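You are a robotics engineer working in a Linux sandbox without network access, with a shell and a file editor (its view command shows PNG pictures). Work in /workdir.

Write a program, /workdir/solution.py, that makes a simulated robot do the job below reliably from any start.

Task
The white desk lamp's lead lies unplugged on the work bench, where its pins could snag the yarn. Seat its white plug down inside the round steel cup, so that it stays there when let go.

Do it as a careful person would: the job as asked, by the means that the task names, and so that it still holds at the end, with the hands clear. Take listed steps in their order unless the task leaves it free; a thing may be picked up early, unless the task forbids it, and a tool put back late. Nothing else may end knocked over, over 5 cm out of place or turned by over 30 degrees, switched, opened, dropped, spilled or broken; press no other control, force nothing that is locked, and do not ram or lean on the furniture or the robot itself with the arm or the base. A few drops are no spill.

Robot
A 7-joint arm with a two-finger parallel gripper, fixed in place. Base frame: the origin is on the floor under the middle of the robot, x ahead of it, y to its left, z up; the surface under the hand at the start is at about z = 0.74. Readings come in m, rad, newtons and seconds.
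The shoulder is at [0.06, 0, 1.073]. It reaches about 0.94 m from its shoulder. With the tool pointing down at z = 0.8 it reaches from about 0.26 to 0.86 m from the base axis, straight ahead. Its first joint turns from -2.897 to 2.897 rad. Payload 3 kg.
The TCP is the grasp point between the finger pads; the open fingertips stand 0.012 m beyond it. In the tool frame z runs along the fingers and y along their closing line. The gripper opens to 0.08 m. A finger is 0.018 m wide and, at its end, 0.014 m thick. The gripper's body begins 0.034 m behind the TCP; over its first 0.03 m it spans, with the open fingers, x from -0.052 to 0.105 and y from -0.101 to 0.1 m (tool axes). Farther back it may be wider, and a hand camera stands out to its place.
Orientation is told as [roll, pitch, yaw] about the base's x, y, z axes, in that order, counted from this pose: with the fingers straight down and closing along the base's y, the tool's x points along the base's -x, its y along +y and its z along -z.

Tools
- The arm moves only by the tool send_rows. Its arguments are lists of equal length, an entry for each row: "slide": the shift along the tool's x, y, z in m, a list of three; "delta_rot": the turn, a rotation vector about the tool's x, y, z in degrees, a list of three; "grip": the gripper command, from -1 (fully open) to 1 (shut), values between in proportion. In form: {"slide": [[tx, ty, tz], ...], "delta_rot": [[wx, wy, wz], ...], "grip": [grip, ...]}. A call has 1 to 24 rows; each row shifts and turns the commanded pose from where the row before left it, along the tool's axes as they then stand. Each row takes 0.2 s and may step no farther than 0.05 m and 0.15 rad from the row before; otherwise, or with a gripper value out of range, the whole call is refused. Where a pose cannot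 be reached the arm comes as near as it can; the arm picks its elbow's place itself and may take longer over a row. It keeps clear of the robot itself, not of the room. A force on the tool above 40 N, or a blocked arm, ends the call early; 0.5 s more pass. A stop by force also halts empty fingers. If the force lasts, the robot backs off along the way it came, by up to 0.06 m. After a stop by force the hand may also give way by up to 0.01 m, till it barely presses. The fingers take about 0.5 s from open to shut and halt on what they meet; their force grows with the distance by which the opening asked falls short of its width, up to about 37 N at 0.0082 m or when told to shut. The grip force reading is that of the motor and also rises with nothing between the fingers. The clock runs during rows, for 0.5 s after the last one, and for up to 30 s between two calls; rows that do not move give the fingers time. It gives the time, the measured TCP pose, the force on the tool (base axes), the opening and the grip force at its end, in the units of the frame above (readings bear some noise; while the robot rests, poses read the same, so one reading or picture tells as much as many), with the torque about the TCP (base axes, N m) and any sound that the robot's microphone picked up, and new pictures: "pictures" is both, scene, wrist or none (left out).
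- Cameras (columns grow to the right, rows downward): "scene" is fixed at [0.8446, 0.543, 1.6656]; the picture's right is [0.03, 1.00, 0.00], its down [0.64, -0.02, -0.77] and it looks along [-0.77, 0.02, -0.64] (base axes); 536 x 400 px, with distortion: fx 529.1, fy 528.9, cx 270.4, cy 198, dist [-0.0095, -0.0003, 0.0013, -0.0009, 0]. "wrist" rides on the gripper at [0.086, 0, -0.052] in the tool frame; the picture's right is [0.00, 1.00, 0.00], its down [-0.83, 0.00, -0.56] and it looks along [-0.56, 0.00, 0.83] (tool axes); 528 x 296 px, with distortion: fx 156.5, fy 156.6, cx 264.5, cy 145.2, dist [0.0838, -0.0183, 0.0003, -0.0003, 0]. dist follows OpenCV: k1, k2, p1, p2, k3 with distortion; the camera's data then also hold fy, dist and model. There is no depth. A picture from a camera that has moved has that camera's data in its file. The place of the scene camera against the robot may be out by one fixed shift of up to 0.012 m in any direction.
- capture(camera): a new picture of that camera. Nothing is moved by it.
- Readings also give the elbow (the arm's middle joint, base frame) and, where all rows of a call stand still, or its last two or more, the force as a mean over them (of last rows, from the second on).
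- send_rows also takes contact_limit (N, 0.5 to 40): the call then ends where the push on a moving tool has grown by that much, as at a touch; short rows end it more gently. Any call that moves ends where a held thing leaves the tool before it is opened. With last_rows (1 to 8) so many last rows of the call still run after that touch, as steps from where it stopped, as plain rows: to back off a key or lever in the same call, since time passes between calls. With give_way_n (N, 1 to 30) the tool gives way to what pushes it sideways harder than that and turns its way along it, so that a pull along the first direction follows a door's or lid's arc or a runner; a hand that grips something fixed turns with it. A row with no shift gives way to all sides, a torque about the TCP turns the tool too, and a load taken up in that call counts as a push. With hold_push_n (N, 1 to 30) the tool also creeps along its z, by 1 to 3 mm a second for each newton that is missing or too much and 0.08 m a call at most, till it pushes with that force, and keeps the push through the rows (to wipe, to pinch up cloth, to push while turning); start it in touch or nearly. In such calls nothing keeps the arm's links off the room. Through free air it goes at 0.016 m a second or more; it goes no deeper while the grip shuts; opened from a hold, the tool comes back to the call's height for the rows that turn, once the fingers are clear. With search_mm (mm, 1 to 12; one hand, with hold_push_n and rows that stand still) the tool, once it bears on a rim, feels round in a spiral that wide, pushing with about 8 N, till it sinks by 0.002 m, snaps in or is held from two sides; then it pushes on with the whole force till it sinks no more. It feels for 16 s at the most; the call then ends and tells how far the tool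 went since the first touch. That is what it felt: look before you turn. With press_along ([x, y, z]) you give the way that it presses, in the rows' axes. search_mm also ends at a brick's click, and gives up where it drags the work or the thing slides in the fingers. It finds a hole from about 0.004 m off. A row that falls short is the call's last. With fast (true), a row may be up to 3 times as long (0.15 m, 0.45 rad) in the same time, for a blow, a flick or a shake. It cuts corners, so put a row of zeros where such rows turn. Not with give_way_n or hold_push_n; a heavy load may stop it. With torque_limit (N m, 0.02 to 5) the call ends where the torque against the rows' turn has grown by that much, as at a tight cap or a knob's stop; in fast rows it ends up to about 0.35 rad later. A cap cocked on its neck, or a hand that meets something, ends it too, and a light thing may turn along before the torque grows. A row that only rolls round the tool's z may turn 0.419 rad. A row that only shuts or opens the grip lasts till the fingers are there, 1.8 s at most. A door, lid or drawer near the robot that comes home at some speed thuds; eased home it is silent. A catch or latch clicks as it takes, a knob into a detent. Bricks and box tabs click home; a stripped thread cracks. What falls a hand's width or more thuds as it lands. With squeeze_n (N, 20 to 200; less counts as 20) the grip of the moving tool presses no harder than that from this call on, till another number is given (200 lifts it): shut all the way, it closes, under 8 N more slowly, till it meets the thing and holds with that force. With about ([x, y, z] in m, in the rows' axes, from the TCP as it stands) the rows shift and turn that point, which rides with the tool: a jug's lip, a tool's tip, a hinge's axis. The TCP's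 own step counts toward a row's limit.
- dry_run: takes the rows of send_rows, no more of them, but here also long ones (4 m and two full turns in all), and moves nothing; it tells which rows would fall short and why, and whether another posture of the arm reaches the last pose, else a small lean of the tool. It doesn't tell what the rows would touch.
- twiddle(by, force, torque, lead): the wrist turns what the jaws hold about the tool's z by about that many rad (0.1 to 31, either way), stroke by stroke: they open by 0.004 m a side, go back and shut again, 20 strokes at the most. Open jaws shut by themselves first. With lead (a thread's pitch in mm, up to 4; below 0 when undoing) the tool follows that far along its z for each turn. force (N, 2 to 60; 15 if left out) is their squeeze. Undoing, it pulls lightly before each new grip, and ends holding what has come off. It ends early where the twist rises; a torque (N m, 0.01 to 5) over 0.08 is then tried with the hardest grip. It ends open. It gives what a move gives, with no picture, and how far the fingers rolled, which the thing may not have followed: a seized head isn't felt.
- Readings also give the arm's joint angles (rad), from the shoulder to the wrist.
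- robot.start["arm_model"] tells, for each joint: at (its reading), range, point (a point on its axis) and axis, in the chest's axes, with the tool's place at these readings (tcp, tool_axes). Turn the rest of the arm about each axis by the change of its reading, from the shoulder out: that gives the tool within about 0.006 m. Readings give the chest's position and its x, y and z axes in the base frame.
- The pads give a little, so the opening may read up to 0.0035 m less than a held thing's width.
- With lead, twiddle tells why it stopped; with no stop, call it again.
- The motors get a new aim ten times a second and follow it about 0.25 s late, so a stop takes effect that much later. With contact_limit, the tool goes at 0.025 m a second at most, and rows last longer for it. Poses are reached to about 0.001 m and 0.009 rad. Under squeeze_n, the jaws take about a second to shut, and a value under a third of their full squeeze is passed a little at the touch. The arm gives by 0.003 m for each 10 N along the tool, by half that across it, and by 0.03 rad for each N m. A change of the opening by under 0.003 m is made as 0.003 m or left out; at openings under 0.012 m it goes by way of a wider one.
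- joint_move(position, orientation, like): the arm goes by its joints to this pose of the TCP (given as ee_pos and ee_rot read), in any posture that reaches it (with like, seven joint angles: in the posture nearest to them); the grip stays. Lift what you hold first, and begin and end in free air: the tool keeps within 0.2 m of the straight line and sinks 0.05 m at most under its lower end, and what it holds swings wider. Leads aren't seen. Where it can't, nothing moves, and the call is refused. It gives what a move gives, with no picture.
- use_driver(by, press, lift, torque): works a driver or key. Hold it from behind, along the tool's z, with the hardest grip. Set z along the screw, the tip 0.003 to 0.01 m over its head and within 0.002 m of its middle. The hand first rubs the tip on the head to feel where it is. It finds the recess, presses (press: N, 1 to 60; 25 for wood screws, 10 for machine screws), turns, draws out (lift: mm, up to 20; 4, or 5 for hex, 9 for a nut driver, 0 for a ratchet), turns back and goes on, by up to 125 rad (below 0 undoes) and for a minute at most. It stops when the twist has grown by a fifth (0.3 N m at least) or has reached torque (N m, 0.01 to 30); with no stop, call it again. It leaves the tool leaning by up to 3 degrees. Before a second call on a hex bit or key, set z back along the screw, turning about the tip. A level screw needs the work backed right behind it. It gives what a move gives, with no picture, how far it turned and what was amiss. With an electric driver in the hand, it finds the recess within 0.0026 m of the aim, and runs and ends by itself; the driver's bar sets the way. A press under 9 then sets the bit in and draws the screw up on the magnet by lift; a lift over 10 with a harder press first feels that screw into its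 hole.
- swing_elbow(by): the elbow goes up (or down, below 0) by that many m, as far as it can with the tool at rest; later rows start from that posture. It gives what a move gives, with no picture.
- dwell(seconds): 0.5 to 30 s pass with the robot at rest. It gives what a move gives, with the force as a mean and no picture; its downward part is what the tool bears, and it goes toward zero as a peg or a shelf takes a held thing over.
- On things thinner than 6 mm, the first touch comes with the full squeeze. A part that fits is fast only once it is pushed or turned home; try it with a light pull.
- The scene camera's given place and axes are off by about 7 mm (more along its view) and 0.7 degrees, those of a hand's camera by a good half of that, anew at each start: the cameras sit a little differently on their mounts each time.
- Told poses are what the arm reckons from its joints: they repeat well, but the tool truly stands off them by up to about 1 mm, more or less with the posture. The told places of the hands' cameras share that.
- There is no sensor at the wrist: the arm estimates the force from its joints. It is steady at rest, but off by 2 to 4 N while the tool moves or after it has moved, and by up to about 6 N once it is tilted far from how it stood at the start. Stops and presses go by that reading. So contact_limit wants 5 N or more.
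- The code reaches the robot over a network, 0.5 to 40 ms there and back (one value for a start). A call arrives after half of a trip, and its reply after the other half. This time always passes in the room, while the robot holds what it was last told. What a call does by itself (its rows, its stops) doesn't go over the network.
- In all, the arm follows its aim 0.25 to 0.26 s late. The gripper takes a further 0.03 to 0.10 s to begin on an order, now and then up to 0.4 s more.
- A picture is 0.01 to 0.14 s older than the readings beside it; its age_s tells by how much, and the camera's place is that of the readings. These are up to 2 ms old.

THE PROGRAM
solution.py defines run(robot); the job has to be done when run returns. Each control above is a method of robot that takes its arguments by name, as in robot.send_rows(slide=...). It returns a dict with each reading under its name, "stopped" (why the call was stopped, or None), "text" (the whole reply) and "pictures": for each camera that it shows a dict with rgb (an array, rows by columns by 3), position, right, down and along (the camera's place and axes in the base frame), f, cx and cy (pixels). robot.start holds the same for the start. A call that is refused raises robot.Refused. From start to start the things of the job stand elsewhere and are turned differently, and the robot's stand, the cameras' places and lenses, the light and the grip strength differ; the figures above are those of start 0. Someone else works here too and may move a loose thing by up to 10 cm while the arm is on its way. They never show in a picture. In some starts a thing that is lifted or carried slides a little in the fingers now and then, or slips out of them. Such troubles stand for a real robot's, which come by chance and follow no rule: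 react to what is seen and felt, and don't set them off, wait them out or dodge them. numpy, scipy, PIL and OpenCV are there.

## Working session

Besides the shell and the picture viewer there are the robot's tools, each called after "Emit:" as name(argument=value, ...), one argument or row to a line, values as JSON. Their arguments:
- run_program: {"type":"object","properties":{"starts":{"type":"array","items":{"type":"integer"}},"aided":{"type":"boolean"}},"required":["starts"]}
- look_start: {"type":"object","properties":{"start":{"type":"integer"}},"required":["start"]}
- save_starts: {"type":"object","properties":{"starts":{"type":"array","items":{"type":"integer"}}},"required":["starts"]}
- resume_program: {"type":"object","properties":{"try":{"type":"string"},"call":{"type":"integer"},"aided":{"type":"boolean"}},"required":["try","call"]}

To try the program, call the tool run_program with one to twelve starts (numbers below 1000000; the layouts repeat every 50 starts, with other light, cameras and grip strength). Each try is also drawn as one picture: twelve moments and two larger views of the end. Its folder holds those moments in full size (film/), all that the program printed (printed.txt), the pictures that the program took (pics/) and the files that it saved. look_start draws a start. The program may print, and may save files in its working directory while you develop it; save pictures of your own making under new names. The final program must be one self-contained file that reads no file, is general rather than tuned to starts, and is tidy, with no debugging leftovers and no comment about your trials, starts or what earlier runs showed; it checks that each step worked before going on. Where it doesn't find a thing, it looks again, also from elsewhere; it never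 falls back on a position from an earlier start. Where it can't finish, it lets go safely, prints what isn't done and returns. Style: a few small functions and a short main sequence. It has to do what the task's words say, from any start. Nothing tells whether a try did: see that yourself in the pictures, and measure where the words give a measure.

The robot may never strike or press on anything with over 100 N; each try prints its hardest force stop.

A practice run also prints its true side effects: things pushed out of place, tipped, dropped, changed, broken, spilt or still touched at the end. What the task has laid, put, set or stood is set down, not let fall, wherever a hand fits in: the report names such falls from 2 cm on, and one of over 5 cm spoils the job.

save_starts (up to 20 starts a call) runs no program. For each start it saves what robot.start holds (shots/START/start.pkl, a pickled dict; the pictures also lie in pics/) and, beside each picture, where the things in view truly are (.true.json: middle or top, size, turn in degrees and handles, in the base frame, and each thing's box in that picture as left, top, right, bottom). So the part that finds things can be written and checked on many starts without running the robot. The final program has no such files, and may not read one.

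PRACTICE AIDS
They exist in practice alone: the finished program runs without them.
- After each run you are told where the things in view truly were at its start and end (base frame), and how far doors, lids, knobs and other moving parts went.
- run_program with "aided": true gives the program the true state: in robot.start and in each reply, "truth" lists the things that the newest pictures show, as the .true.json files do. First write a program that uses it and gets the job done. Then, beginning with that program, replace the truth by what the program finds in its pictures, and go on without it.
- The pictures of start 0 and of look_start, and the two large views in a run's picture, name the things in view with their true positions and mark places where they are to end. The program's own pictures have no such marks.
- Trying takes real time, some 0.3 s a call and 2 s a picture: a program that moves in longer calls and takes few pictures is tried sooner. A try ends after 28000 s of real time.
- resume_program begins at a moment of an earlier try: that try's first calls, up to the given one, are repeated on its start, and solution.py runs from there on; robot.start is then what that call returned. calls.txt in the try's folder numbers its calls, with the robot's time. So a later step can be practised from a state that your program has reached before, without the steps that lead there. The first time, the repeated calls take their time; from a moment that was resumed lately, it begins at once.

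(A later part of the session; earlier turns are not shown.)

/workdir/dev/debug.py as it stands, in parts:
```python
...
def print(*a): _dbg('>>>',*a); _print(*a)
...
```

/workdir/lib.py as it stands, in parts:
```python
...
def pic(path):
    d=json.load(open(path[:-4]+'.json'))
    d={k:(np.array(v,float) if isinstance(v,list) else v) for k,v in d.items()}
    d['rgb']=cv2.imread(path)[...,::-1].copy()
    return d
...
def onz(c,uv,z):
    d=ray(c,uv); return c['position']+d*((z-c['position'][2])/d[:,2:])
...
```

View /workdir/tmp/last_ten.png

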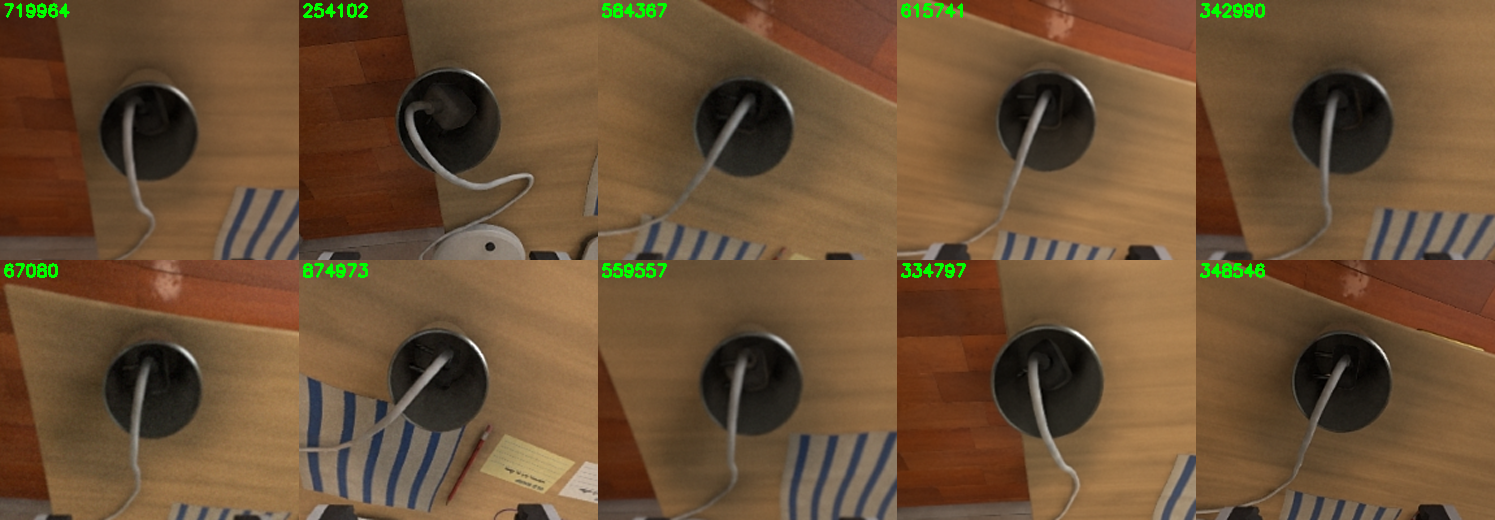

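```bash
cd /workdir; python3 - <<'E'
from lib import *
c=pic('start0/pics/000_scene.png')
base=onz(c,[(467,280)],0.76)[0,:2]; sw=onz(c,[(461,294)],0.762)[0,:2]
print('base',base,'switch',sw)
cloth0=np.array([-0.148,0.727])
R=lambda d:np.array([[np.cos(np.radians(d)),-np.sin(np.radians(d))],[np.sin(np.radians(d)),np.cos(np.radians(d))]])
# cloth, bench yaw, switch at end, lamp yaw at end
for name,cloth,by,se,ye in [('196400',(-0.148,0.727),0,(0.107,0.858),-85),('416677',(-0.198,0.777),0,(0.054,0.91),-78),('254102',(-0.148,0.827),0,(0.105,0.96),-80),
  ('794178',(-0.148,0.777),0,(0.072,0.884),-117),('948256',(0.445,0.654),-45,(0.65,0.587),-182),('833169',(0.41,0.619),-45,(0.627,0.545),-177),('823866',(0.41,0.69),-45,(0.664,0.604),-136)]:
    b0=np.array(cloth)+R(by)@(base-cloth0)
    b1=np.array(se)-R(ye)@(sw-base)
    print(name,'turn if it began square to the bench',ye-by,'foot shift',round(float(np.linalg.norm(b1-b0)),3))
E
grep -rh '"desk lamp"' shots/*/pics/*.true.json runs/*/pics/000*.true.json 2>/dev/null | python3 -c "
import sys,json
for l in list(sys.stdin)[:8]:
    print([t for t in json.loads(l)['things'] if t['name'] in('desk lamp','desk lamp switch','desk lamp plug')])"
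cmp solution.py dev/main.py && echo final-in-place
```

```text
base [0.0654 1.006 ] switch [0.1066 0.9794]
196400 turn if it began square to the bench -85 foot shift 0.123
416677 turn if it began square to the bench -78 foot shift 0.115
254102 turn if it began square to the bench -80 foot shift 0.117
794178 turn if it began square to the bench -117 foot shift 0.155
948256 turn if it began square to the bench -137 foot shift 0.175
833169 turn if it began square to the bench -132 foot shift 0.17
823866 turn if it began square to the bench -91 foot shift 0.131
final-in-place
```

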